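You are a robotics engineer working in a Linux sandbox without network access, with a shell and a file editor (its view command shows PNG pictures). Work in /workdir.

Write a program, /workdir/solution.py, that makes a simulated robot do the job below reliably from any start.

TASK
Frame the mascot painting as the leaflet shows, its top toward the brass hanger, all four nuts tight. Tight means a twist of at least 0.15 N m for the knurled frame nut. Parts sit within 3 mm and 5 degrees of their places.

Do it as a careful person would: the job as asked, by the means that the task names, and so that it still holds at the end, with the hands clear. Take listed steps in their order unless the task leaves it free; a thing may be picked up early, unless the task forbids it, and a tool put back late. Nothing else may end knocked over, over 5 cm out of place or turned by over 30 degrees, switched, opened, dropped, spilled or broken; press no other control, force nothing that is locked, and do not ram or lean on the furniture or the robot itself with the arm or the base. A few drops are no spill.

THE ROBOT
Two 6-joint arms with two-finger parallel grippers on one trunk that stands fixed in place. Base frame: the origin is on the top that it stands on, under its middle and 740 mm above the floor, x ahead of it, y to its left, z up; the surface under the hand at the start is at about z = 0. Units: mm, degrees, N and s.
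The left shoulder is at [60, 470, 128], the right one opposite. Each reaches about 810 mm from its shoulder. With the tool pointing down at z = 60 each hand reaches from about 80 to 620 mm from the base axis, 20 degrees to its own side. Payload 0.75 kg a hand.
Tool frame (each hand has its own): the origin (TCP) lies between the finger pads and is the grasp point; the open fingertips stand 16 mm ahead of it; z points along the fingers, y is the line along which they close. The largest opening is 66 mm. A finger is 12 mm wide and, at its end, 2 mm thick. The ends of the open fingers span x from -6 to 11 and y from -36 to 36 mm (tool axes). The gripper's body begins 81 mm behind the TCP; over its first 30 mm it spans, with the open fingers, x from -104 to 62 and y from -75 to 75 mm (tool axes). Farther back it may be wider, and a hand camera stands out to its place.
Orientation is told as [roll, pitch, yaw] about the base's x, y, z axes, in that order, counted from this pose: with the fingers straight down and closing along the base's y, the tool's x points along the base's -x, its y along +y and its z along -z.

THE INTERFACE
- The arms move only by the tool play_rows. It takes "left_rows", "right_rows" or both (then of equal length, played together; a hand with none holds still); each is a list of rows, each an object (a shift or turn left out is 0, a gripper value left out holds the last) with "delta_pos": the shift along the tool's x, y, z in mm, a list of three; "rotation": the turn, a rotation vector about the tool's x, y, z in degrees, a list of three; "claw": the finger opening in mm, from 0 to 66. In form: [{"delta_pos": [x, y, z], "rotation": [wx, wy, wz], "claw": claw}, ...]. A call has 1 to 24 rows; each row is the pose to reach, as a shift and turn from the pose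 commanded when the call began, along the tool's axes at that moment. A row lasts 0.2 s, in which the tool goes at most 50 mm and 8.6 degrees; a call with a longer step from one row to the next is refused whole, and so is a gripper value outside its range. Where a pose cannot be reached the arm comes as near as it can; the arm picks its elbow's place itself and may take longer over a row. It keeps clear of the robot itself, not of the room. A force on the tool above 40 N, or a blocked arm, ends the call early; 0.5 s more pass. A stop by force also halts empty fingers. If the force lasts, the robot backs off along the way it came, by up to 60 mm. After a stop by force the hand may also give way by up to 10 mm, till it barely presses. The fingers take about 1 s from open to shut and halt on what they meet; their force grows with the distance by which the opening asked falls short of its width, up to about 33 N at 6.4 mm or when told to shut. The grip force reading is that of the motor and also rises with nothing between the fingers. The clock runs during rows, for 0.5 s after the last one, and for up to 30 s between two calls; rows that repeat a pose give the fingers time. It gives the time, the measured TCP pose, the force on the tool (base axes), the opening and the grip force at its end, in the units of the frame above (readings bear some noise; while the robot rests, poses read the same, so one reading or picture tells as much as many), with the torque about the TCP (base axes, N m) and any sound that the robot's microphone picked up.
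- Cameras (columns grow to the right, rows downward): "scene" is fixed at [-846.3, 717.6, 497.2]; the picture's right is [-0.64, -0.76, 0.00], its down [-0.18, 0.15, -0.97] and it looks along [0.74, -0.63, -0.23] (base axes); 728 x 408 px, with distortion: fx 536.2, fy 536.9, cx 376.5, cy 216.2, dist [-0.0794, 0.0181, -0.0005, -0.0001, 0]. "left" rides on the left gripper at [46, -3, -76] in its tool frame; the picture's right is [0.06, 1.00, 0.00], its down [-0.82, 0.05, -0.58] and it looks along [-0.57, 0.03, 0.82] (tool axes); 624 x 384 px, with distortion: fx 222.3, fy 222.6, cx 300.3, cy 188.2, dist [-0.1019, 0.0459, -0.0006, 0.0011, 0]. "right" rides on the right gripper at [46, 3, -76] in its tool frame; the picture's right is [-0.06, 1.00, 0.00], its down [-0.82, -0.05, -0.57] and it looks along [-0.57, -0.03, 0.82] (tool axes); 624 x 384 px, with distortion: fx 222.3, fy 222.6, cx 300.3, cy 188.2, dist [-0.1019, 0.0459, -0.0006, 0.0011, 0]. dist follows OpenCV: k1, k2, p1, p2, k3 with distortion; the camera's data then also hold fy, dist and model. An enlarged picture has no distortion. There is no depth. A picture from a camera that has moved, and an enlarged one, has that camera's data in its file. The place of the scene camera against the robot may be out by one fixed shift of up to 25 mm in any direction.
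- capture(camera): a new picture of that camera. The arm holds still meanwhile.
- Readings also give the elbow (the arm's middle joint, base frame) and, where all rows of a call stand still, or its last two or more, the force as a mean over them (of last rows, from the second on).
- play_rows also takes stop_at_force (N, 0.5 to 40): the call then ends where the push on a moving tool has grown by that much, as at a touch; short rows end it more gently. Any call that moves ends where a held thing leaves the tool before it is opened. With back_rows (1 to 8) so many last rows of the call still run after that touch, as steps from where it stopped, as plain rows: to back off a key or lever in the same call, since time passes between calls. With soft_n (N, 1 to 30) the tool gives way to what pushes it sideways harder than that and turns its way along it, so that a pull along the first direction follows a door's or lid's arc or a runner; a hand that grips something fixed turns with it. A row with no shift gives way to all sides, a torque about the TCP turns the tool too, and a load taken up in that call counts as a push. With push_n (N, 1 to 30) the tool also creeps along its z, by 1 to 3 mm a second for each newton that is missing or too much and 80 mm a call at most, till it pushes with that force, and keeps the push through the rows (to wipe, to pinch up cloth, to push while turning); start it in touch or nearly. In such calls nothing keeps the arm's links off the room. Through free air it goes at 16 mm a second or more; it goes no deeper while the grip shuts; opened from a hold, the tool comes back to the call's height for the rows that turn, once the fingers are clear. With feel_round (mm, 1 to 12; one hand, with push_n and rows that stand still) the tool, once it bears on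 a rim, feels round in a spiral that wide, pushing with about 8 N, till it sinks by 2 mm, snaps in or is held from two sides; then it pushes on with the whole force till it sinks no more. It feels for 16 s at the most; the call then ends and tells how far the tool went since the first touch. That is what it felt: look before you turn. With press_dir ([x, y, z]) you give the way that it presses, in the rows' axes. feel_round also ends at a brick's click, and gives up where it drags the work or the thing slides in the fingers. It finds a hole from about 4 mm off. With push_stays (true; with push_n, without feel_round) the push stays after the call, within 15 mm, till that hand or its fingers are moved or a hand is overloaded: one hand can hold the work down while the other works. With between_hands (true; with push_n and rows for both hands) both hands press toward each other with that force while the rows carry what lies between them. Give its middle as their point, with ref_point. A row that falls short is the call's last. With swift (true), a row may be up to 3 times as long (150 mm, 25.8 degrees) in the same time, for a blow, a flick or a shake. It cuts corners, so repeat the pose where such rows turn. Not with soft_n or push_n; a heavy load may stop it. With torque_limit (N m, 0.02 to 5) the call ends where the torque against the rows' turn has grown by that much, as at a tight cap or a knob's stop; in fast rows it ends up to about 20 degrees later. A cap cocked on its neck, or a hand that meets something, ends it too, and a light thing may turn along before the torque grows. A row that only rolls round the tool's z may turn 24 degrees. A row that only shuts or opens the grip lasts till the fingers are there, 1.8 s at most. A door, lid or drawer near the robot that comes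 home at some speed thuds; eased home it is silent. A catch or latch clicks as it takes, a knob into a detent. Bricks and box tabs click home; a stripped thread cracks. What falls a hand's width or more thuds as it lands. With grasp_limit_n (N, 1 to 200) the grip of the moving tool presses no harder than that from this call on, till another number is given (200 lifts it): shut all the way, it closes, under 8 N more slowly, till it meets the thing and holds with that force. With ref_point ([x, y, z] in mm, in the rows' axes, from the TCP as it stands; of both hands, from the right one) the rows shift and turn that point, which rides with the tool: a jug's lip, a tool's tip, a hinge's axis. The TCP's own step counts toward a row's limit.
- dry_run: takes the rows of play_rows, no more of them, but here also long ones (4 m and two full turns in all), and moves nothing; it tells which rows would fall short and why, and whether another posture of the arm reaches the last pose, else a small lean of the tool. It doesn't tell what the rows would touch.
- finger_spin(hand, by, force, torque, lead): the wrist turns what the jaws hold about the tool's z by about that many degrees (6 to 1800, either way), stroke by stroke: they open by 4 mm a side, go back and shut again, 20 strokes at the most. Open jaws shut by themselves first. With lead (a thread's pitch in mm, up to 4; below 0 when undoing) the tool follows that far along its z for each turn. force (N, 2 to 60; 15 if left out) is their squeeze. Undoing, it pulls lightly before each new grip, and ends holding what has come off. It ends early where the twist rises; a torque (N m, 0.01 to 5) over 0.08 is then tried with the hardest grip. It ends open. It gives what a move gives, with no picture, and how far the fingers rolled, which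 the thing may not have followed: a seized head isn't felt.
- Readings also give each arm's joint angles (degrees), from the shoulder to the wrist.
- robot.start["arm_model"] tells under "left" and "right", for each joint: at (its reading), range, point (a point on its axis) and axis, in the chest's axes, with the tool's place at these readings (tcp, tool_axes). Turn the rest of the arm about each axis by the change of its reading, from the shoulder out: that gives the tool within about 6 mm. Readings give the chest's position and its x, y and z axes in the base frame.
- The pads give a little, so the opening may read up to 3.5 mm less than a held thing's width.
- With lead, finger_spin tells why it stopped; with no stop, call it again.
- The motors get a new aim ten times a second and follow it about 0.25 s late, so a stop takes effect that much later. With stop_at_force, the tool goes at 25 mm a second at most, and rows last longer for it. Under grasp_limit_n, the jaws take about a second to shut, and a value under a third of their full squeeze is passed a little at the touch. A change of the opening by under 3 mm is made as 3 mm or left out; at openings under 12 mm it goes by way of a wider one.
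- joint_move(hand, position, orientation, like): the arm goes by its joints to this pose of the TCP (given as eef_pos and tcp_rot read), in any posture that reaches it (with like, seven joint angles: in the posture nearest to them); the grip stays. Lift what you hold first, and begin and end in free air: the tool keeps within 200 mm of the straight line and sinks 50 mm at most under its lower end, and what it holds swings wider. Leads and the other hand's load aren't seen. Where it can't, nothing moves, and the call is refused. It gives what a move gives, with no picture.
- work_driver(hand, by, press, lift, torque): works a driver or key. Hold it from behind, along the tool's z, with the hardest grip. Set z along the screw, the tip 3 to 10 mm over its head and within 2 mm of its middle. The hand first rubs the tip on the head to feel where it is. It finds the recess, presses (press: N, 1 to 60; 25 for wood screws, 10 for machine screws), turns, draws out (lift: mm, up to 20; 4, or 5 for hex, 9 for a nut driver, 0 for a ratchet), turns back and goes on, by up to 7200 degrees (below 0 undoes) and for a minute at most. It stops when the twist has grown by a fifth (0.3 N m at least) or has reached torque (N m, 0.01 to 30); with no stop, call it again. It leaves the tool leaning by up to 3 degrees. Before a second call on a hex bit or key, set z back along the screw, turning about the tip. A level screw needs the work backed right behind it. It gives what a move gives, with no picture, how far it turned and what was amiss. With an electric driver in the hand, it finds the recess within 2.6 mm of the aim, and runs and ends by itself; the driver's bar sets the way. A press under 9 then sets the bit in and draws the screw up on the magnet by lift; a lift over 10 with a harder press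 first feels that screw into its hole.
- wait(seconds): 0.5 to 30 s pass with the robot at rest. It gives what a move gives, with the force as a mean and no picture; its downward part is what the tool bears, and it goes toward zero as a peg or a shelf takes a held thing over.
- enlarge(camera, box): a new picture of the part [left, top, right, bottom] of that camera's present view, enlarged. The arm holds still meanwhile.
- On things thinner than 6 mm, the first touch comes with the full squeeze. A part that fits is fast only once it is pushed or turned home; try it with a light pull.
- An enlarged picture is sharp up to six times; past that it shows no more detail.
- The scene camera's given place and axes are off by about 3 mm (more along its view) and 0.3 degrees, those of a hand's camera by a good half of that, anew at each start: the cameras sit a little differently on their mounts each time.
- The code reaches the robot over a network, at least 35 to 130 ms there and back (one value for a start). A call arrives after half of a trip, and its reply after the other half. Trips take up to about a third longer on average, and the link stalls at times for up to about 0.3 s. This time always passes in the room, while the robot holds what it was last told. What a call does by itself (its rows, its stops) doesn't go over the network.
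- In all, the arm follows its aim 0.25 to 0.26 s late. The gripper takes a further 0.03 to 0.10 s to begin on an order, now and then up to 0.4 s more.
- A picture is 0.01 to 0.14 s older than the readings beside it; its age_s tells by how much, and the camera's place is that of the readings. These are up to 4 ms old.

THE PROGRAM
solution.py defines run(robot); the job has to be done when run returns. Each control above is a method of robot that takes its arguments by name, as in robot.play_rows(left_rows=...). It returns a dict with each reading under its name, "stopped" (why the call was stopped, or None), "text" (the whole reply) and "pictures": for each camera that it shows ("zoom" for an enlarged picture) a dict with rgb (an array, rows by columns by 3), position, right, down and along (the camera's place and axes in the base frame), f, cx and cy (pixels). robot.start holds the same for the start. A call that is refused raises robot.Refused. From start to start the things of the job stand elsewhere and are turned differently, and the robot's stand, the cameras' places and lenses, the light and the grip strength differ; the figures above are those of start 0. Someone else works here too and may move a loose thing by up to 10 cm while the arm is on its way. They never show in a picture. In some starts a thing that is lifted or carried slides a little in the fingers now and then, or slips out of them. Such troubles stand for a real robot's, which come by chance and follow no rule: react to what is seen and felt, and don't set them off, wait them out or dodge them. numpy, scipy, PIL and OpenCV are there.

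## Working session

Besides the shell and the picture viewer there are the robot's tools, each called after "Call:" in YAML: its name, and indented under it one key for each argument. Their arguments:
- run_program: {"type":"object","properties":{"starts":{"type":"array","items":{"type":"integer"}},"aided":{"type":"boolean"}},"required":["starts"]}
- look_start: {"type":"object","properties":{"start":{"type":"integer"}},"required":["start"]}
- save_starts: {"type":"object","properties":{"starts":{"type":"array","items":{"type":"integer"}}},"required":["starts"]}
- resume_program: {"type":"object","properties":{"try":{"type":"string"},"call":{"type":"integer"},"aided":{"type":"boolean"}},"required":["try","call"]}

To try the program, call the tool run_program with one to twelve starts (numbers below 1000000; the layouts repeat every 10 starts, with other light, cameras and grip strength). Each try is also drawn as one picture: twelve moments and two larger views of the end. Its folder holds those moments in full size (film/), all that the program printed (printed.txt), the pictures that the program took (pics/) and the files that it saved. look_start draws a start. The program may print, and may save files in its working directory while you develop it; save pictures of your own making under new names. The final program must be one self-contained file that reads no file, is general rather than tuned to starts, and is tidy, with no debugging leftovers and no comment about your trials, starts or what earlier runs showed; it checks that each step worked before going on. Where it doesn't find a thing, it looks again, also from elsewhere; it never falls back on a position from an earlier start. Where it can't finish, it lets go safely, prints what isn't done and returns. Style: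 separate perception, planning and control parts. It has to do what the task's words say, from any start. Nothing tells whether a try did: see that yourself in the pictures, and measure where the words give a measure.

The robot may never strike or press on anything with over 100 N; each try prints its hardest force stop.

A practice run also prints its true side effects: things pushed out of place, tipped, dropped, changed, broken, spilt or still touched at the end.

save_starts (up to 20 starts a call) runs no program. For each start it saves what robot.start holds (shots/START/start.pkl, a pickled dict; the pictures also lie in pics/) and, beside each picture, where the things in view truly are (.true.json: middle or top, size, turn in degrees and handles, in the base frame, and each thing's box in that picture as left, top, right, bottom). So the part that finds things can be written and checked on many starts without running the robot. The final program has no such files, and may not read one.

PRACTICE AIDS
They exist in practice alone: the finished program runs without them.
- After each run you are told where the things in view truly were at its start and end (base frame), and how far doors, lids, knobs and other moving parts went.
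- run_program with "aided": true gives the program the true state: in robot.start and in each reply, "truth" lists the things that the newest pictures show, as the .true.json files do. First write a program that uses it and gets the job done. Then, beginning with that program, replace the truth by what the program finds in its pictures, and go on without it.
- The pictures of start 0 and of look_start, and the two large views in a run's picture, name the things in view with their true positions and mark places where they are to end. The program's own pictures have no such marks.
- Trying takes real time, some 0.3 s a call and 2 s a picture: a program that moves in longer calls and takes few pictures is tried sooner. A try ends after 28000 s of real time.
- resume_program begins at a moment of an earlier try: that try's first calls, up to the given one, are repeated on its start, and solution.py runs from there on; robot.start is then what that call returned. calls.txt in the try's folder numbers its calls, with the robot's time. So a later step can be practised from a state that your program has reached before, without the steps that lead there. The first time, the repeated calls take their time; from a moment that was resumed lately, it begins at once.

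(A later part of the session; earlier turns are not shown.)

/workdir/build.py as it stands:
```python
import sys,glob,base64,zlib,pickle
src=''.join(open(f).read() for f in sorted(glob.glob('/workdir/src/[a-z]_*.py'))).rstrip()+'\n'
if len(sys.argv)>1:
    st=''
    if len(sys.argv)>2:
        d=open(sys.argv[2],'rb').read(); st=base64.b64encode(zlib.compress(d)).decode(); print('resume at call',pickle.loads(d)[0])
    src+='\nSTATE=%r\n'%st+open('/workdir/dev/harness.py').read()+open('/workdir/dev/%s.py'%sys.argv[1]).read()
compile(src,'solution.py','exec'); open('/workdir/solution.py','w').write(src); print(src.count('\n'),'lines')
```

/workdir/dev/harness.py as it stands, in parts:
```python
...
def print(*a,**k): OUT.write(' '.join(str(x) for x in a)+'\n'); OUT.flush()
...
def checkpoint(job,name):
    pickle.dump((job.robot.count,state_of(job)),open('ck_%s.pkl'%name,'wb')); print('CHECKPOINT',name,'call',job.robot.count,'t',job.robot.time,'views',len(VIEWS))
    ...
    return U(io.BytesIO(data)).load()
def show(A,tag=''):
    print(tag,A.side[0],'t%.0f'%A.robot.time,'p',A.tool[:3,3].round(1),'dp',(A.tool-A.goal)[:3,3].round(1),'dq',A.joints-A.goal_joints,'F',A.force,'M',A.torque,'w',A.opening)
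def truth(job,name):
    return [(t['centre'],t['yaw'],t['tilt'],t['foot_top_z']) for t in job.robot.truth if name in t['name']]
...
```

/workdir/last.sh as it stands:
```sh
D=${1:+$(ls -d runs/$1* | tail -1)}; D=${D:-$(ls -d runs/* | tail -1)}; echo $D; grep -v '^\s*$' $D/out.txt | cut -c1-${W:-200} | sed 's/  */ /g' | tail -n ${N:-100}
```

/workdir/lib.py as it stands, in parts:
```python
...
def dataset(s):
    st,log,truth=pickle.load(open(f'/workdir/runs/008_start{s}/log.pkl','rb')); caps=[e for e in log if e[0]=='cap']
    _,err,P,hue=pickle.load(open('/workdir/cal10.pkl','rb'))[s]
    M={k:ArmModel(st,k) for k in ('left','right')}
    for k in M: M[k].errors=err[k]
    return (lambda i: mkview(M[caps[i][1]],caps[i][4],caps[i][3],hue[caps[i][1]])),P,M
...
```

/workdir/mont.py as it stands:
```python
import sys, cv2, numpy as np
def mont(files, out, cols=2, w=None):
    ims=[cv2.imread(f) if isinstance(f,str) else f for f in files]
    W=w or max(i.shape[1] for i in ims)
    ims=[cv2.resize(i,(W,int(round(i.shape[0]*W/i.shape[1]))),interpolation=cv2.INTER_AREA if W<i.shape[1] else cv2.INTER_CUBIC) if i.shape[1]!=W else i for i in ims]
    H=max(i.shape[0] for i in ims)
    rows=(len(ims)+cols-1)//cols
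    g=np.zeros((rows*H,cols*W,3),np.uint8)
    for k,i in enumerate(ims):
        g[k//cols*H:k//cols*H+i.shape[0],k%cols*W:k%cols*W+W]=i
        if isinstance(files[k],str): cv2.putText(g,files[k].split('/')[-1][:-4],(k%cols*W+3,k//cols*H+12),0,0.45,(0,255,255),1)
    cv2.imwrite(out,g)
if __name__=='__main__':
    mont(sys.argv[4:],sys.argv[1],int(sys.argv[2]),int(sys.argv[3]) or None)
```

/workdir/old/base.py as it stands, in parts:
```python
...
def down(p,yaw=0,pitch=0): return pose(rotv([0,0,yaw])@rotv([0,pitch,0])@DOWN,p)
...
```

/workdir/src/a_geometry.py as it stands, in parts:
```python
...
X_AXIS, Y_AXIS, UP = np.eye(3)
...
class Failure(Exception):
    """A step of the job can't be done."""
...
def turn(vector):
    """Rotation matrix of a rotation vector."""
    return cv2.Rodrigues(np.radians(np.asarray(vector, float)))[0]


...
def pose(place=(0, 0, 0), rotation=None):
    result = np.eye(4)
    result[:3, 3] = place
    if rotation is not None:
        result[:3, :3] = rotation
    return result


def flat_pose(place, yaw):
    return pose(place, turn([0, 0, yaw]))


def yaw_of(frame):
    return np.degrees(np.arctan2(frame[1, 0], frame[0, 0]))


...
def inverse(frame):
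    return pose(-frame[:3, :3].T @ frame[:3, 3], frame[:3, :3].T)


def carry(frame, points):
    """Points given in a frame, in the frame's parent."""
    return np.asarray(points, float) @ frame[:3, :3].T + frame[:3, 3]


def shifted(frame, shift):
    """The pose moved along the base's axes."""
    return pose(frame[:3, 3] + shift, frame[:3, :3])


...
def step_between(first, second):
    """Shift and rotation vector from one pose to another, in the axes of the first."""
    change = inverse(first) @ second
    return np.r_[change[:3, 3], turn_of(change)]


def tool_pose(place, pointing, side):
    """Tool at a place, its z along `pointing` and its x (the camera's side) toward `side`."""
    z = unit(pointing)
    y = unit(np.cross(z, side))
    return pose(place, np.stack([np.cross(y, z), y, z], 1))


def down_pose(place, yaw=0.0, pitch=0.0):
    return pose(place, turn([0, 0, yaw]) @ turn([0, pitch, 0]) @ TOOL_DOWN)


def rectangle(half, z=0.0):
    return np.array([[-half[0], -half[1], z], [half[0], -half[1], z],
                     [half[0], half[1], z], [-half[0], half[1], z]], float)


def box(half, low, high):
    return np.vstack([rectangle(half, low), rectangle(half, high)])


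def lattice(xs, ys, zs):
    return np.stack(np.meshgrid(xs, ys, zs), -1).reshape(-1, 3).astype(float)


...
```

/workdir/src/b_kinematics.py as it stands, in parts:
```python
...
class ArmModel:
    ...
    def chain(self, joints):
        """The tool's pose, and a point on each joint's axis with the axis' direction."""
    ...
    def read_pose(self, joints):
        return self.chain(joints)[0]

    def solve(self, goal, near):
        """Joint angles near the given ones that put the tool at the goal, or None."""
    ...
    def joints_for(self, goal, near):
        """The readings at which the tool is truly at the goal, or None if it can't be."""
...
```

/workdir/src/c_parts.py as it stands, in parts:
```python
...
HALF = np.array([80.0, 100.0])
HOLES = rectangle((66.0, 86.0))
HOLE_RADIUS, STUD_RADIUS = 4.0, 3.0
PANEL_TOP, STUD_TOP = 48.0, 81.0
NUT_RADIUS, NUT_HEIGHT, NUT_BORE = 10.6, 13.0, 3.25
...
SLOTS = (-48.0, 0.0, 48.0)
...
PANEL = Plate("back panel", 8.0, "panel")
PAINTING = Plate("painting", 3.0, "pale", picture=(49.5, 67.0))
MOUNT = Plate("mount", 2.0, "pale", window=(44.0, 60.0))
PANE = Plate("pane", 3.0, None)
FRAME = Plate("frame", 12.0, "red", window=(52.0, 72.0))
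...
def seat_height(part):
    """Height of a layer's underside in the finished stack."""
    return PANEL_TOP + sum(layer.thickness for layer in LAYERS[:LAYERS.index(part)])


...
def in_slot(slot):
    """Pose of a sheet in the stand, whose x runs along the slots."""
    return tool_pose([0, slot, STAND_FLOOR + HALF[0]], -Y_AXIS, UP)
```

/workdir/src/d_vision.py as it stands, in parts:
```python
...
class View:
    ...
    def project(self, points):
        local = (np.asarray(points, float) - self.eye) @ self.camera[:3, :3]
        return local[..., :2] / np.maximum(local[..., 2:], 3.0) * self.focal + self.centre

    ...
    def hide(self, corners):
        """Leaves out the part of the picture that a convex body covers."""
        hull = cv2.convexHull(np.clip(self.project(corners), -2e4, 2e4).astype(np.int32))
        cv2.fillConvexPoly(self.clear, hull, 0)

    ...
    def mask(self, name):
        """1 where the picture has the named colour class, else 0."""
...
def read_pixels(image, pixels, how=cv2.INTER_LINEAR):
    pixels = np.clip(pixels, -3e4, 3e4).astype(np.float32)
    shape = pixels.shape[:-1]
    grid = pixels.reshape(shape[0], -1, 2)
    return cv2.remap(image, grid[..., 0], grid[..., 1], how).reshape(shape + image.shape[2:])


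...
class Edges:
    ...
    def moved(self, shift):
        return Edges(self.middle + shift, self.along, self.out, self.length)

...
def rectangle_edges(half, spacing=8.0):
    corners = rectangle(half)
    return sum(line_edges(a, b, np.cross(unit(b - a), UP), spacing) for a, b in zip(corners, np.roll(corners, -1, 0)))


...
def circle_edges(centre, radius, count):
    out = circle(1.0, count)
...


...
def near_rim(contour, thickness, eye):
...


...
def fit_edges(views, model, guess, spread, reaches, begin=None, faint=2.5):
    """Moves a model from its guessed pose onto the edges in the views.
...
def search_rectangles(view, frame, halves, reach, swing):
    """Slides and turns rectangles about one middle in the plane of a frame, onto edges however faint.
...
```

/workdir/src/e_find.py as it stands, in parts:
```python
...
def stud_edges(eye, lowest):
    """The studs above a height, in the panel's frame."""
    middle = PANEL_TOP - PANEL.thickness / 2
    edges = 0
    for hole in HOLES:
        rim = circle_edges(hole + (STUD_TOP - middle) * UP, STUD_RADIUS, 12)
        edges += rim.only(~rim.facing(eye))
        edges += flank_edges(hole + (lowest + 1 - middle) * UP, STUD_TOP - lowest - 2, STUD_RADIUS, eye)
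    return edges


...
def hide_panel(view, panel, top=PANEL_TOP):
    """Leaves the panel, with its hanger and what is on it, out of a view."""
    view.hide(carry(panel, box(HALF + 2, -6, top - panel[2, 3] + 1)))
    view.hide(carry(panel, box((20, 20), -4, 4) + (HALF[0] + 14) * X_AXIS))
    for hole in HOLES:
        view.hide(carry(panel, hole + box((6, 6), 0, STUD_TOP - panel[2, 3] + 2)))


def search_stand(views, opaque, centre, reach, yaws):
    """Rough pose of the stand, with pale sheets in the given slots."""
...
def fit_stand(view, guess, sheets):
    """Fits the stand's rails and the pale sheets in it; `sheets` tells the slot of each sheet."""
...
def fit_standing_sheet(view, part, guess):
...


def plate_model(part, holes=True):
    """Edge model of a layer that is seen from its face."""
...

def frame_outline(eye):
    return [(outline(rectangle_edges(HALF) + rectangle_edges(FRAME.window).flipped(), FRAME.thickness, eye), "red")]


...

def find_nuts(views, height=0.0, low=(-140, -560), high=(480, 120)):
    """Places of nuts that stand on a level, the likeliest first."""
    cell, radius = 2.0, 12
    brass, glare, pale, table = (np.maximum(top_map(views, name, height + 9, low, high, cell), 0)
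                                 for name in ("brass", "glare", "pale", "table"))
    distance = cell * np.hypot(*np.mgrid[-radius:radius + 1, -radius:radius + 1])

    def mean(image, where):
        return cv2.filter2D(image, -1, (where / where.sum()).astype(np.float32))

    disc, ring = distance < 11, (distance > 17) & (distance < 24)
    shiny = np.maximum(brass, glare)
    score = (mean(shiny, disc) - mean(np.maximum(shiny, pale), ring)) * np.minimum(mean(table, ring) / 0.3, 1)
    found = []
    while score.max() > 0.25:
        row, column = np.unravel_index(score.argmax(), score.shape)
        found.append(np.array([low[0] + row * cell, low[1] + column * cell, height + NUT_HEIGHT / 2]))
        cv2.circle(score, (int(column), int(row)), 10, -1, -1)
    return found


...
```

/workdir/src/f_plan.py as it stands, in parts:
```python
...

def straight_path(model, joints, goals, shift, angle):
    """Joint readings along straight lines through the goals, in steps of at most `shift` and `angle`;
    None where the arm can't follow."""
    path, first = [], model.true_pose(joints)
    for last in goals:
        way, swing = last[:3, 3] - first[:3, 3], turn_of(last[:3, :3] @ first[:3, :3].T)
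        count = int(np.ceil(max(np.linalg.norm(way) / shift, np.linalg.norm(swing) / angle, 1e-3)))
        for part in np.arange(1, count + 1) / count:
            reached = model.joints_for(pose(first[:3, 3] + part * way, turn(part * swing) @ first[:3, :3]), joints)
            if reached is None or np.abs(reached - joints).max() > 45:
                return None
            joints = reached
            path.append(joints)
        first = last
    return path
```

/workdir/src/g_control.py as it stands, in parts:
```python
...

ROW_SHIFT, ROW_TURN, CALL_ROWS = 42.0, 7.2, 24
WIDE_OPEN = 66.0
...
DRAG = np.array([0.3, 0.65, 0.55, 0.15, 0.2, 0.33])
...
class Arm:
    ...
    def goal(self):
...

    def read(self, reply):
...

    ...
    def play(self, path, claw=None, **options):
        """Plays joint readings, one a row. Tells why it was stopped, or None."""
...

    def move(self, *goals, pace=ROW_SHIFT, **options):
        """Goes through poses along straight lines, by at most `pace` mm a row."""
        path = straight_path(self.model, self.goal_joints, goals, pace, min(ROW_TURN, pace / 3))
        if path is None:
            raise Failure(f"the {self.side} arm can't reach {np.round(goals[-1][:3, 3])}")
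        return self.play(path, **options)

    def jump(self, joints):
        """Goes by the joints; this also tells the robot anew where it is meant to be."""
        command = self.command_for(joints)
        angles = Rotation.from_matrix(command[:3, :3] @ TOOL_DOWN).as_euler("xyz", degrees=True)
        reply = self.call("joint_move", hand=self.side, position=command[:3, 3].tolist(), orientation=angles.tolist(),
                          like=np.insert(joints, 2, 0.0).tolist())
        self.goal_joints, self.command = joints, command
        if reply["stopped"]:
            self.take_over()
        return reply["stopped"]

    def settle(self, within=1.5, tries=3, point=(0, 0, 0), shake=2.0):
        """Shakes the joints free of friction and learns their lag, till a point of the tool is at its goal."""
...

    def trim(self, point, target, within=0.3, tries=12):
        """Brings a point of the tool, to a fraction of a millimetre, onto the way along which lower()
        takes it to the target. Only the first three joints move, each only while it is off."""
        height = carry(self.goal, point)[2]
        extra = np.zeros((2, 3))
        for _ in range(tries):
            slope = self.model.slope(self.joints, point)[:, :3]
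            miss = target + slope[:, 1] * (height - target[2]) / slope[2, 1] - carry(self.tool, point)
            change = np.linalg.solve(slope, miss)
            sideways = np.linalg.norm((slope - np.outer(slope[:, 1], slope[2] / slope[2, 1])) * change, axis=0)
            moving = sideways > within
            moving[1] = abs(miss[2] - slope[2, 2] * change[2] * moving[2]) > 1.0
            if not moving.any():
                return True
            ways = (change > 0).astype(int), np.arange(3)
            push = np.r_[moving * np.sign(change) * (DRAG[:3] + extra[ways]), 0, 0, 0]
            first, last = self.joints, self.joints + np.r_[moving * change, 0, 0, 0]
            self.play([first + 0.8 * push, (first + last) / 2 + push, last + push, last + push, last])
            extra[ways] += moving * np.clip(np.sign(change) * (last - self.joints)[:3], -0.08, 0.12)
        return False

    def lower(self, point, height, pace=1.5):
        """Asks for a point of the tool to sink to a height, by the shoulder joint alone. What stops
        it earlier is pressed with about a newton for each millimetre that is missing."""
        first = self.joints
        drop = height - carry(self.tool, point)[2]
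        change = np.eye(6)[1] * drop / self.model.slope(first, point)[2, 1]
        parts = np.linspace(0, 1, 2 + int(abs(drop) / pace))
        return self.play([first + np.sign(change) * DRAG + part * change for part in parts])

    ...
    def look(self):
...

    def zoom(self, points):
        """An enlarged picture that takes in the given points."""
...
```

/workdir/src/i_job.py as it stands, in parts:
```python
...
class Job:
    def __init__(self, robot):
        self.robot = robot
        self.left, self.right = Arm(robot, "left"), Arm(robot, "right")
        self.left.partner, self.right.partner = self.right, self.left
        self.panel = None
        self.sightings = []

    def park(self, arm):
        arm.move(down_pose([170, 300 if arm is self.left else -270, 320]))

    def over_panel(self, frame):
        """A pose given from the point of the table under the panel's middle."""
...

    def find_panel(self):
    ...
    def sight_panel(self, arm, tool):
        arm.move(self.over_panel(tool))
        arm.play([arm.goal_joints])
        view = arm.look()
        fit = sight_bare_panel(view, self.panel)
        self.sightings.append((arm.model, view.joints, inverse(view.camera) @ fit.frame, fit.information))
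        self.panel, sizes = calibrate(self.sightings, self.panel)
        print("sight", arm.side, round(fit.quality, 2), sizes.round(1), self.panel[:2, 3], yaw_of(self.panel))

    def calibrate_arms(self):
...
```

```bash
cd /workdir && cat >> src/f_plan.py <<'E'
def joint_path(model, first, last, shift, angle):
    """Joint readings on a straight line between two postures, in steps that the tool can make in a row."""
    fine = [model.read_pose(joints) for joints in np.linspace(first, last, 13)]
    steps = np.array([step_between(a, b) for a, b in zip(fine, fine[1:])])
    count = 12 * max(np.linalg.norm(steps[:, :3], axis=1).max() / shift, np.linalg.norm(steps[:, 3:], axis=1).max() / angle)
    return list(np.linspace(first, last, int(count) + 2)[1:])


def posture_for(model, goal):
    """Joint readings for a tool that points more or less down, or None."""
    reach = carry(goal, [0, 0, -WRIST_LENGTH]) - model.points[1]
    at_rest = model.points[2] - model.points[1]
    swing = np.degrees(np.arctan2(reach[1], reach[0]) - np.arctan2(-model.axes[1][0], model.axes[1][1]))
    seed = np.array([(model.rest[0] + swing * model.axes[0][2] + 180) % 360 - 180, 10, 100, 0, 70, 0])
    tool, _, axes = model.chain(seed)
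    seed[5] = np.degrees(np.arctan2(np.cross(tool[:3, 0], goal[:3, 0]) @ axes[5], tool[:3, 0] @ goal[:3, 0]))
    found = model.solve(goal, seed)
    return None if found is None else model.joints_for(goal, (found + 180) % 360 - 180)


def hand_points(opening):
    """Points all over the hand, in the tool's frame: fingers, rail, camera, housing and wrist."""
    points = []
    for z in (16, 8, 0, -10, -20, -32, -45, -55, -70):
        wide = np.interp(z, [-70, -55, -45, 16], [20, 28, 28, 6])
        thick = np.interp(z, [-45, -24, 16], [27, 21, 2])
        points += [lattice([-wide, 0, wide], side * (opening / 2 + np.array([0, thick])), z) for side in (-1, 1)]
    return np.vstack(points + [lattice([-22, 0, 22], np.linspace(-75, 75, 9), [-76, -101]), lattice([45, 62], [-12, 12], [-74, -90]),
                               lattice([-104, -85, -65, -45], [-25, 0, 25], [-95, -118, -140]),
                               lattice([-32, 0, 32], [-32, 0, 32], [-130, -160, -190, -225])])


class Room:
    """Obstacles: upright boxes and rods. The robot's own mast and the feet of its arms are always there."""

    def __init__(self):
        self.boxes = []
        self.rods = [([0, 0, 0], [0, 0, 35], 47), ([0, 0, 35], [0, 0, 90], 35), ([0, 0, 100], [-75, 0, 600], 22)]
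        for y in (-470, 470):
            self.rods.append(([60, y, 0], [60, y, 110], 62))
            for yaw in (0, 45, 90, 135):
                self.add_box(flat_pose([60, y, 0], yaw), (102, 43), 0, 14)

    def add_box(self, frame, half, low, high):
        self.boxes.append((inverse(flat_pose(np.r_[frame[:2, 3], (low + high) / 2], yaw_of(frame))), np.r_[half, (high - low) / 2]))

    def add_panel(self, panel, top):
        self.add_box(panel, RISER_HALF, 0, PANEL_TOP)
        self.add_box(panel, HALF, PANEL_TOP - PANEL.thickness, top)
        self.add_box(panel @ pose([HALF[0] + 14, 0, 0]), (14, 14), PANEL_TOP - PANEL.thickness, PANEL_TOP)
        for hole in HOLES:
            self.add_box(panel @ pose(hole), (NUT_RADIUS, NUT_RADIUS), top, STUD_TOP)

    def add_nuts(self, places):
        for place in places:
            self.rods.append((place - UP, place + UP, NUT_RADIUS + 1))

    def gaps(self, points):
        """How far each point is from the nearest obstacle."""
        gaps = [np.linalg.norm(np.maximum(np.abs(carry(frame, points)) - half, 0), axis=-1) for frame, half in self.boxes]
        for first, last, radius in self.rods:
            way, offset = np.subtract(last, first), points - np.asarray(first)
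            gaps.append(np.linalg.norm(offset - np.clip(offset @ way / (way @ way), 0, 1)[..., None] * way, axis=-1) - radius)
        return np.min(gaps, axis=0)

    def clearance(self, tools, opening):
        hand = hand_points(opening)
        return self.gaps(np.vstack([carry(tool, hand) for tool in tools])).min()


def backed(tool, distance):
    """The tool drawn back along its own axis."""
    return tool @ pose([0, 0, -distance])


def over_studs(panel, part, gap, tilt):
    """Pose of a layer whose holes on the left are `gap` above the studs' tops, its right side raised by `tilt`."""
    far = HOLES[:, 1].max()
    return panel @ pose([0, far, STUD_TOP - PANEL_MIDDLE + gap], turn([-tilt, 0, 0])) @ pose([0, -far, part.thickness / 2])


def rail_lane(panel):
    """Pose and half size of the patch of table that the hand's rail comes down on when it lays a sheet."""
    return panel @ pose([0, SIDE_GRIP[1, 3] - 88, 0]), (30, 18)


def frame_grips(model, room, frame, opening=46.0):
    """Ways to take the lying frame by a short bar, the best first, as (tool pose, frame's pose)."""
    options = []
    for turned in (frame, frame @ flat_pose([0, 0, 0], 180)):
        tool = turned @ FRAME_GRIP
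        if all(posture_for(model, backed(tool, height)) is not None for height in (0, 130)):
            gap = room.clearance([tool, backed(tool, 30), backed(tool, 60)], opening)
            options.append((min(gap, 12) - abs(yaw_of(turned)) / 100, gap, tool, turned))
    return [option[2:] for option in sorted(options, key=lambda option: -option[0]) if option[1] > 2]


def free_places(views, room, shape, near, margin):
    """Places at which the points of `shape` lie on bare table and clear of all obstacles, the nearest first."""
    offsets = lattice(np.arange(-200, 201, 8), np.arange(-200, 201, 8), 0)
    places = near + offsets[np.argsort(np.linalg.norm(offsets, axis=1))]
    points = places[:, None] + shape
    bare = np.zeros(points.shape[:2], bool)
    for view in views:
        ground = np.maximum(view.mask("table"), view.mask("red"))
        ground = cv2.morphologyEx(ground, cv2.MORPH_CLOSE, np.ones((9, 9), np.uint8)) * view.clear
        bare |= read_pixels(ground, view.project(points * [1, 1, 0])) > 0.5
    return places[(bare.mean(1) > 0.93) & (room.gaps(points).min(1) > margin)]


E
python3 - <<'E'
s=open('src/f_plan.py').read()
s=s.replace('''def straight_path(''','''WRIST_LENGTH = 200.0
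# Grips, as the tool's pose in the part's frame.
TOP_GRIP = tool_pose([HALF[0] - 12, 0, 0], -X_AXIS, Y_AXIS)
SIDE_GRIP = tool_pose([0, 12 - HALF[1], 0], Y_AXIS, -X_AXIS)
FRAME_GRIP = down_pose([0, -(HALF[1] + FRAME.window[1]) / 2, 11])
# Pose of a sheet while it goes from the left hand to the right one.
MEETING = tool_pose([200, 0, 305], -X_AXIS, [0, 1, 1])


def straight_path(''',1).replace("    at_rest = model.points[2] - model.points[1]\n","")
open('src/f_plan.py','w').write(s)
s=open('src/c_parts.py').read()
s=s.replace("PANEL_TOP, STUD_TOP = 48.0, 81.0","PANEL_MIDDLE, PANEL_TOP, STUD_TOP = 44.0, 48.0, 81.0\nRISER_HALF = (71.0, 91.0)")
open('src/c_parts.py','w').write(s)
s=open('src/e_find.py').read()
s=s.replace('''    middle = PANEL_TOP - PANEL.thickness / 2
''','').replace("(STUD_TOP - middle)","(STUD_TOP - PANEL_MIDDLE)").replace("(lowest + 1 - middle)","(lowest + 1 - PANEL_MIDDLE)").replace("PANEL_TOP - PANEL.thickness / 2","PANEL_MIDDLE")
s=s.replace("circle_edges(hole + (STUD_TOP - PANEL_MIDDLE)","circle_edges(hole + (STUD_TOP - 1 - PANEL_MIDDLE)")
s=s.replace("box(HALF + 2, -6, top - panel[2, 3] + 1)))","np.vstack([box(HALF + 2, -6, top - PANEL_MIDDLE + 1), rectangle(RISER_HALF, -PANEL_MIDDLE)])))").replace("STUD_TOP - panel[2, 3] + 2","STUD_TOP - PANEL_MIDDLE + 2").replace("high=(480, 120)","high=(480, 60)")
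s=s.replace('''def frame_outline(''','''def stack_model(top):
    """Edge model of the studs and of the uppermost opaque part on them, in the panel's frame."""
    level = PANEL_TOP if top is PANEL else seat_height(top) + top.thickness
    height = (level - top.thickness / 2 - PANEL_MIDDLE) * UP

    def model(eye):
        rims = sum(rectangle_edges(half) for half in (HALF, top.window, top.picture) if half is not None)
        return [(near_rim(rims, top.thickness, eye - height).moved(height) + stud_edges(eye, level), None)]
    return model


def fit_stack(view, guess, top, reach=12, swing=6):
    """Fits the panel by what lies uppermost on it."""
    level = PANEL_TOP if top is PANEL else seat_height(top) + top.thickness
    face = pose((level - PANEL_MIDDLE) * UP)
    halves = [half for half in (HALF, top.window, top.picture) if half is not None]
    begin = search_rectangles(view, guess @ face, halves, reach, swing)[1] @ inverse(face)
    return fit_edges([view], stack_model(top), begin, [3, 3, 2, 0.5, 0.5, 1], (3, 2, 1.5, 1))


def fit_studs(views, guess, level):
    """Fits the panel by its studs alone, since the layers have a millimetre of play on them."""
    return fit_edges(views, lambda eye: [(stud_edges(eye, level), None)], guess, [0.7, 0.7, 0.1, 0.02, 0.02, 0.3], (1.8, 1.2, 0.8))


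def fit_layer(view, part, guess, reach, swing):
    """Fits a layer that is seen from its face, and is off its guessed pose mostly within its own plane."""
    face = pose(part.thickness / 2 * UP)
    halves = [half for half in (HALF, part.window, part.picture) if half is not None]
    begin = search_rectangles(view, guess @ face, halves, reach, swing)[1] @ inverse(face)
    spread, faint = [2, 2, 2, 1.5, 1, 1], 2.5 if part.colour else 0.8
    rough = fit_edges([view], plate_model(part, holes=False), begin, spread, (3, 2, 1.5), faint=faint)
    return fit_edges([view], plate_model(part), begin, spread, (1.2, 0.8), rough.frame, faint)


def frame_outline(''')
open('src/e_find.py','w').write(s)

s=open('src/g_control.py').read()
a=s.index('    def move('); b=s.index('    def jump(')
s=s[:a]+'''    def follow(self, path, **options):
        """Plays a path with each joint asked ahead by its drag, and leaves the joints slack at the end."""
        last, lean, pushed = self.goal_joints, np.zeros(6), []
        for joints in path:
            lean = np.clip(lean + (joints - last) / 0.2, -1, 1)
            pushed.append(joints + lean * DRAG)
            last = joints
        return self.play(pushed + [pushed[-1], last], **options)

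    def move(self, *goals, pace=ROW_SHIFT, **options):
        """Goes through poses along straight lines, by at most `pace` mm a row."""
        path = straight_path(self.model, self.goal_joints, goals, pace, min(ROW_TURN, pace / 3))
        if path is None:
            raise Failure(f"the {self.side} arm can't reach {np.round(goals[-1][:3, 3])}")
        return self.follow(path, **options)

    def travel(self, goal, **options):
        """Goes by the joints, through free air, to a pose that points more or less down."""
        joints = posture_for(self.model, goal)
        if joints is None:
            raise Failure(f"the {self.side} arm can't reach {np.round(goal[:3, 3])}")
        return self.follow(joint_path(self.model, self.goal_joints, joints, ROW_SHIFT, ROW_TURN), **options)

'''+s[b:]
s=s.replace("42.0, 7.2, 24","38.0, 6.5, 24")
a=s.index('    def trim('); b=s.index('    def lower(')
s=s[:a]+'''    def trim(self, point, target, within=0.6, tries=12):
        """Brings a point of the tool, to a fraction of a millimetre, onto the way along which lower()
        takes it to the target. Only the first three joints move, each only while it is off."""
        height = carry(self.goal, point)[2]
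        extra = np.full((2, 3), -0.08)
        for attempt in range(tries):
            slope = self.model.slope(self.joints, point)[:, :3]
            miss = target + slope[:, 1] * (height - target[2]) / slope[2, 1] - carry(self.tool, point)
            change = np.linalg.solve(slope, miss)
            sideways = np.linalg.norm((slope - np.outer(slope[:, 1], slope[2] / slope[2, 1])) * change, axis=0)
            moving = sideways > 0.7 * within
            moving[1] = abs(miss[2] - slope[2, 2] * change[2] * moving[2]) > 1.0
            if np.linalg.norm(sideways) < within * (1 + attempt / tries) and abs(miss[2]) < 1.5:
                return True
            ways = (change > 0).astype(int), np.arange(3)
            push = np.r_[moving * np.sign(change) * (DRAG[:3] + extra[ways]), 0, 0, 0]
            first, last = self.joints, self.joints + np.r_[moving * change, 0, 0, 0]
            self.play([first + 0.8 * push, (first + last) / 2 + push, last + push, last + push, last])
            extra[ways] += moving * np.clip(0.7 * np.sign(change) * (last - self.joints)[:3], -0.15, 0.12)
        return False

'''+s[b:]
open('src/g_control.py','w').write(s)

s=open('src/i_job.py').read()
s=s.replace('''        self.sightings = []
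''','''        self.sightings = []
        self.stand = None
        self.slots = dict(zip((PAINTING, PANE, MOUNT), SLOTS))
        self.laid = []
''')
s=s.replace('''        print("sight", arm.side, round(fit.quality, 2), sizes.round(1), self.panel[:2, 3], yaw_of(self.panel))
''','''        trace("sight", arm.side, round(fit.quality, 2), sizes.round(1), self.panel[:2, 3], yaw_of(self.panel))
''').replace("arm.move(down_pose([170, 300 if arm is self.left else -270, 320]))","arm.travel(down_pose([130, 270 if arm is self.left else -270, 330]), claw=WIDE_OPEN)")
s+='''
    # ---- what is where ----------------------------------------------------------------

    @property
    def stack_level(self):
        return PANEL_TOP + sum(part.thickness for part in self.laid)

    @property
    def uppermost(self):
        return [part for part in [PANEL] + self.laid if part.colour][-1]

    def room(self, nuts=()):
        room = Room()
        room.add_panel(self.panel, self.stack_level)
        room.add_nuts(nuts)
        return room

    def survey(self):
        """Views of the table on the right, where the frame and the nuts lie."""
        views = []
        for x in (270, 10, 130):
            self.right.travel(down_pose([x, -260, 330]), claw=WIDE_OPEN)
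            views.append(self.right.look())
            hide_panel(views[-1], self.panel, self.stack_level)
        return views

    # ---- the sheets -------------------------------------------------------------------

    def find_stand(self):
        opaque = [slot for part, slot in self.slots.items() if part.colour]
        yaws = np.arange(-88, 90, 8) if self.stand is None else yaw_of(self.stand) + np.arange(-40, 41, 8)
        self.park(self.left)
        view = self.left.look()
        hide_panel(view, self.panel, self.stack_level)
        score, self.stand = search_stand([view], opaque, (170, 260), 190, yaws)
        trace("stand", round(score, 2), self.stand[:2, 3], yaw_of(self.stand))

    def sight_sheet(self, part):
        """The pose of a sheet in the stand as the left camera sees it now, or None."""
        view = self.left.look()
        stand = fit_stand(view, self.stand, self.slots)
        trace("stand fit", view.number, round(stand.quality, 2), step_between(self.stand, stand.frame))
        if stand.quality < 0.4:
            return None
        self.stand = stand.frame
        sheet = self.stand @ in_slot(self.slots[part] + 2)
        if part.colour:
            fit = fit_standing_sheet(view, part, sheet)
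            trace("sheet fit", round(fit.quality, 2), step_between(sheet, fit.frame))
            return fit.frame if fit.quality > 0.5 else None
        return sheet

    def take_sheet(self, part):
        """The left hand draws a sheet out of the stand by its top edge."""
        arm = self.left
        for _ in range(5):
            self.find_stand()
            arm.travel(self.stand @ down_pose([-50, self.slots[part] * 0.8, 250]))
            sheet = self.sight_sheet(part)
            if sheet is None:
                continue
            arm.move(backed(sheet @ TOP_GRIP, 42))
            arm.settle(2.5, 2)
            again = self.sight_sheet(part)
            if again is None or np.linalg.norm(step_between(sheet, again) * [0, 0.5, 1, 2, 0, 0]) > 6:
                continue
            grip = sheet @ pose([0, 0, step_between(sheet, again)[2]]) @ TOP_GRIP
            arm.move(grip, pace=8, claw=30)
            show(arm, "at sheet")
            if arm.grip(0) < part.thickness / 3:
                arm.grip(30)
                arm.move(backed(grip, 70))
                continue
            arm.move(backed(grip, 30), pace=4)
            arm.move(backed(grip, 225), pace=25)
            show(arm, "lifted")
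            return
        raise Failure(f"the {part.name} could not be taken from the stand")

    def hand_over(self, part):
        """The right hand takes the sheet by a short edge, so that it can lay it level."""
        left, right = self.left, self.right
        giving, taking = MEETING @ TOP_GRIP, MEETING @ SIDE_GRIP
        left.move(giving, pace=25)
        left.settle(3, 2)
        right.travel(backed(taking, 65), claw=40)
        right.settle(3, 2)
        right.look()
        right.move(taking, pace=12)
        right.grip(0)
        show(right, "taken")
        left.grip(30)
        left.move(backed(giving, 75), pace=20)
        del self.slots[part]

    def lay_sheet(self, part):
        left, right = self.left, self.right
        left.move(self.over_panel(down_pose([10, 250, 340], -90)), claw=WIDE_OPEN)
        waiting = over_studs(self.panel, part, 14, 2) @ pose([0, -45, 0])
        right.move(shifted(waiting, [0, 20, 110]) @ SIDE_GRIP, shifted(waiting, 15 * UP) @ SIDE_GRIP, pace=30)
        right.settle(3, 2)
        left.move(self.over_panel(down_pose([0, 60, 230], -90)))
        left.settle(5, 1)
        right.move(waiting @ SIDE_GRIP, pace=10)
        view = left.zoom(carry(self.panel, box(HALF + [20, 45], 0, 50) - [0, 20, 0]))
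        fit = fit_layer(view, part, right.tool @ inverse(SIDE_GRIP), 25, 16)
        trace("held", view.number, round(fit.quality, 2), step_between(right.tool @ inverse(SIDE_GRIP), fit.frame))
        self.held = inverse(right.tool) @ fit.frame
        if part.colour:
            view.hide(carry(fit.frame, box(HALF + 3, -2, 2)))
        stack = fit_stack(view, self.panel, self.uppermost)
        trace("stack", round(stack.quality, 2), step_between(self.panel, stack.frame))
        close = left.zoom(carry(stack.frame, HOLES[2:] * [1.3, 1, 1] + [0, 0, 30]))
        close.hide(carry(fit.frame, box(HALF + 3, -2, 2)))
        studs = fit_studs([close], stack.frame, self.stack_level)
        trace("studs", round(studs.quality, 2), step_between(stack.frame, studs.frame))
        self.seen = studs.frame
'''
open('src/i_job.py','w').write(s)
s=open('dev/harness.py').read()
s=s.replace("def show(","def trace(*a): print(*[np.round(x,2) if isinstance(x,float) else x for x in a])\ndef show(")
open('dev/harness.py','w').write(s)
E
cat > dev/x6.py <<'E'
def experiment(job):
    L,R=job.left,job.right
    job.find_panel(); job.calibrate_arms()
    checkpoint(job,'cal')
    job.take_sheet(PAINTING); print(truth(job,'stand'))
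    job.hand_over(PAINTING); job.lay_sheet(PAINTING); print(truth(job,'mascot'),(R.tool@job.held)[:3,3],truth(job,'panel'),job.seen[:3,3])
    checkpoint(job,'wait')
E
python3 build.py x6; cat > t5.py <<'E'
exec(open('lib.py').read())
V,P,M=dataset(0)
for k,sg in (('left',1),('right',-1)):
    for g in (down_pose([130,sg*270,330]),down_pose([10,sg*260,30],170),down_pose([200,sg*60,30],-100,30),backed(MEETING@(SIDE_GRIP if sg<0 else TOP_GRIP),65),MEETING@(SIDE_GRIP if sg<0 else TOP_GRIP)): print(k,posture_for(M[k],g))
E
python3 t5.py
```

```text
1370 lines
left [ 70.69 -24.39  93.81  -1.53 108.77  72.82]
left [103.38 -12.01 144.5   -1.64  45.64 -84.46]
left [ 76.43  41.56  69.45 -13.19  94.88 -19.88]
left [ 59.19 -12.59  81.46  20.81  70.1  -28.19]
left [ 63.49  -7.52  85.43  19.39  60.18 -27.65]
right [ 71.3  -22.99  93.27  -1.43 107.56  67.03]
right [104.06 -10.65 144.07  -1.53  44.43 -70.19]
right [ 69.1   12.38 121.49  17.7   14.87 148.  ]
right [ 58.19 -12.56  79.11  21.65  72.08 -34.23]
right [ 62.88  -8.18  83.94  19.89  61.77 -33.6 ]
```

Call:
run_program:
  starts: [9,3]
  aided: true

```text
start 9: the program ran to its end; ended at 120 s after 71 calls; force stops 0; side effects: pf art is still touched; picture: runs/016_start9/film.png
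truly, at the start (base frame, mm): mascot painting middle [189.0, 135.0, 86.0], turned -19.0 degrees; cream window mount middle [221.0, 226.0, 86.0], turned -19.0 degrees; clear acrylic pane middle [205.0, 180.0, 86.0], turned -19.0 degrees; red picture frame middle [193.0, -262.0, 6.0], turned -73.0 degrees; knurled frame nut middle [21.0, -136.0, 7.0], turned -84.0 degrees; knurled frame nut middle [-20.0, -219.0, 7.0], turned -76.0 degrees; knurled frame nut middle [-6.0, -345.0, 7.0], turned -96.0 degrees; knurled frame nut middle [45.0, -305.0, 7.0], turned -74.0 degrees; frame back panel middle [174.0, -50.0, 61.0], turned -90.0 degrees; leaflet middle [494.0, -48.0, 133.0], turned -92.0 degrees; slotted sheet stand middle [204.0, 179.0, 13.0], turned -109.0 degrees
truly, at the end (base frame, mm): mascot painting middle [163.0, -94.0, 104.0], turned -90.0 degrees; cream window mount middle [221.0, 226.0, 86.0], turned -19.0 degrees; clear acrylic pane middle [205.0, 181.0, 86.0], turned -19.0 degrees; red picture frame middle [193.0, -262.0, 6.0], turned -73.0 degrees; knurled frame nut middle [21.0, -136.0, 7.0], turned -84.0 degrees; knurled frame nut middle [-20.0, -219.0, 7.0], turned -76.0 degrees; knurled frame nut middle [-6.0, -345.0, 7.0], turned -96.0 degrees; knurled frame nut middle [45.0, -305.0, 7.0], turned -74.0 degrees; frame back panel middle [174.0, -50.0, 61.0], turned -90.0 degrees; slotted sheet stand middle [204.0, 179.0, 13.0], turned -109.0 degrees; leaflet middle [494.0, -48.0, 133.0], turned -92.0 degrees

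start 3: the program ran to its end; ended at 118 s after 71 calls; force stops 0; side effects: pf art is still touched; picture: runs/016_start3/film.png
truly, at the start (base frame, mm): mascot painting middle [212.0, 262.0, 86.0], turned 25.0 degrees; cream window mount middle [171.0, 349.0, 86.0], turned 25.0 degrees; clear acrylic pane middle [191.0, 306.0, 86.0], turned 25.0 degrees; red picture frame middle [189.0, -243.0, 6.0], turned -87.0 degrees; knurled frame nut middle [71.0, -100.0, 7.0], turned -61.0 degrees; knurled frame nut middle [40.0, -156.0, 7.0], turned -55.0 degrees; knurled frame nut middle [7.0, -242.0, 7.0], turned -106.0 degrees; knurled frame nut middle [63.0, -269.0, 7.0], turned -107.0 degrees; slotted sheet stand middle [192.0, 304.0, 13.0], turned -65.0 degrees; frame back panel middle [174.0, 50.0, 61.0], turned -90.0 degrees; leaflet middle [480.0, 4.0, 133.0], turned -83.0 degrees
truly, at the end (base frame, mm): mascot painting middle [165.0, 0.0, 103.0], turned -89.0 degrees; cream window mount middle [170.0, 351.0, 86.0], turned 25.0 degrees; clear acrylic pane middle [191.0, 305.0, 86.0], turned 25.0 degrees; red picture frame middle [189.0, -243.0, 6.0], turned -87.0 degrees; knurled frame nut middle [71.0, -100.0, 7.0], turned -61.0 degrees; knurled frame nut middle [40.0, -156.0, 7.0], turned -55.0 degrees; knurled frame nut middle [7.0, -242.0, 7.0], turned -106.0 degrees; knurled frame nut middle [63.0, -269.0, 7.0], turned -107.0 degrees; frame back panel middle [174.0, 50.0, 61.0], turned -90.0 degrees; slotted sheet stand middle [191.0, 306.0, 13.0], turned -65.0 degrees; leaflet middle [480.0, 4.0, 133.0], turned -83.0 degrees
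```

```bash
cd /workdir && for s in 9 3; do sh last.sh 016_start$s | tail -n +11; done; python3 mont.py pics/m.png 3 470 $(ls runs/016*9/pics/*.png | tail -3) $(ls runs/016*3/pics/*.png | tail -3)
```

```text
sight left 0.67 [ 1.3 1. 0.8 1.4 17.1 0.8 0.4 0.6 0.9 1.7] [163.33 -50.82] -0.26
CHECKPOINT cal call 42 t 64.8 views 14
stand 0.68 [206. 180.] -19.0
stand fit 15 0.74 [ 2.12 -1.09 -1.39 -0.26 -0.01 -0.68]
sheet fit 0.91 [ 0.12 -0.29 -0.3 0.12 0.01 -0. ]
stand fit 16 0.8 [-0.06 0.82 -0.32 -0.07 0.02 0.11]
sheet fit 0.91 [ 0.16 -1.51 0.03 0.09 -0. 0. ]
at sheet l t74 p [192.1 136. 152.8] dp [-0.8 -0.4 -0.1] dq [ 0.14 0.19 -0.21 -0. 0.3 -0.01] F [ 0.4 -2.8 -1. ] M [0.07 0.01 0.07] w 29.9
lifted l t81 p [193. 138.5 379. ] dp [-0.2 1.1 1.1] dq [ 0.03 0.03 -0.29 -0.13 0.4 -0.13] F [-4. 5.9 -7.5] M [-0.06 0. -0.01] w 2.4
[([204.0, 179.0, 13.0], -109.0, 0, [0.0, 26.0])]
taken r t98 p [200.5 -62.4 366.6] dp [ 0.5 -0.2 -0.6] dq [-0.1 0.04 0.04 0.05 0.05 0.22] F [ 0.4 -0.7 0.2] M [-0.1 0. -0.08] w 2.4
held 18 0.83 [ 0.9 0.99 -0.23 -0.21 -0.44 -0.09]
stack 0.63 [ 0.39 -0.39 -2.35 -0.18 -0.33 -0.25]
studs 0.83 [ 0.17 -0.05 -0. -0. 0. 0.03]
[([163.0, -94.0, 104.0], -90.0, 2, [99.0, 109.0])] [165.46 -94.57 101.88] [([174.0, -50.0, 61.0], -90.0, 0, [40.0, 81.0])] [163.9 -51.26 41.64]
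CHECKPOINT wait call 71 t 119.0 views 20
END t 119.0 calls 71 views 20 cpu 6
sight left 0.78 [4.4 1.5 2.1 1.8 1.1 1.7 0.7 0.7 1.9 1.4] [162.91 46.38] 0.16
CHECKPOINT cal call 42 t 63.2 views 14
stand 0.72 [186. 300.] 25.0
stand fit 15 0.79 [ 4.63 -1.42 -1.7 -0.38 -0.01 0.23]
sheet fit 0.95 [-0.29 -0.02 -0.16 0.04 0. -0.01]
stand fit 16 0.9 [ 0.78 0.59 -0.38 -0.14 0.04 0.09]
sheet fit 1.0 [ 0.09 0.6 -0.02 0.03 -0. 0. ]
at sheet l t73 p [209.1 262.3 150.9] dp [-0.5 1.6 -1.4] dq [-0.09 0.13 0.17 -0.02 0.24 0.19] F [ 0.1 0.5 -1.5] M [-0.08 -0.01 -0.01] w 30.0
lifted l t79 p [207.5 261. 376.2] dp [-1.5 -1.1 -1.2] dq [ 0.32 0.34 -0.08 0.15 0.46 0.14] F [ 0.5 -0.1 -0.4] M [ 0.04 0. -0.04] w 2.4
[([191.0, 306.0, 13.0], -65.0, 0, [0.0, 26.0])]
taken r t99 p [200.7 -61.5 366.2] dp [ 0.7 0.7 -1.1] dq [ 0.07 0.25 -0.18 -0.29 0.09 0.22] F [ 0.1 -1.1 -0.8] M [-0.01 -0.02 -0.06] w 2.4
held 18 0.89 [ 5.63 -4.24 -0.82 0.35 -0.21 0.79]
stack 0.75 [-0.12 0.16 0.33 -0.19 -0.28 0.05]
studs 0.82 [-0.15 0.04 0.01 0. 0. 0.24]
[([165.0, 0.0, 103.0], -89.0, 2, [97.0, 108.0])] [167.88 -2.8 100.68] [([174.0, 50.0, 61.0], -90.0, 0, [40.0, 81.0])] [162.63 46.58 44.34]
CHECKPOINT wait call 71 t 117.9 views 20
END t 117.9 calls 71 views 20 cpu 6
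```

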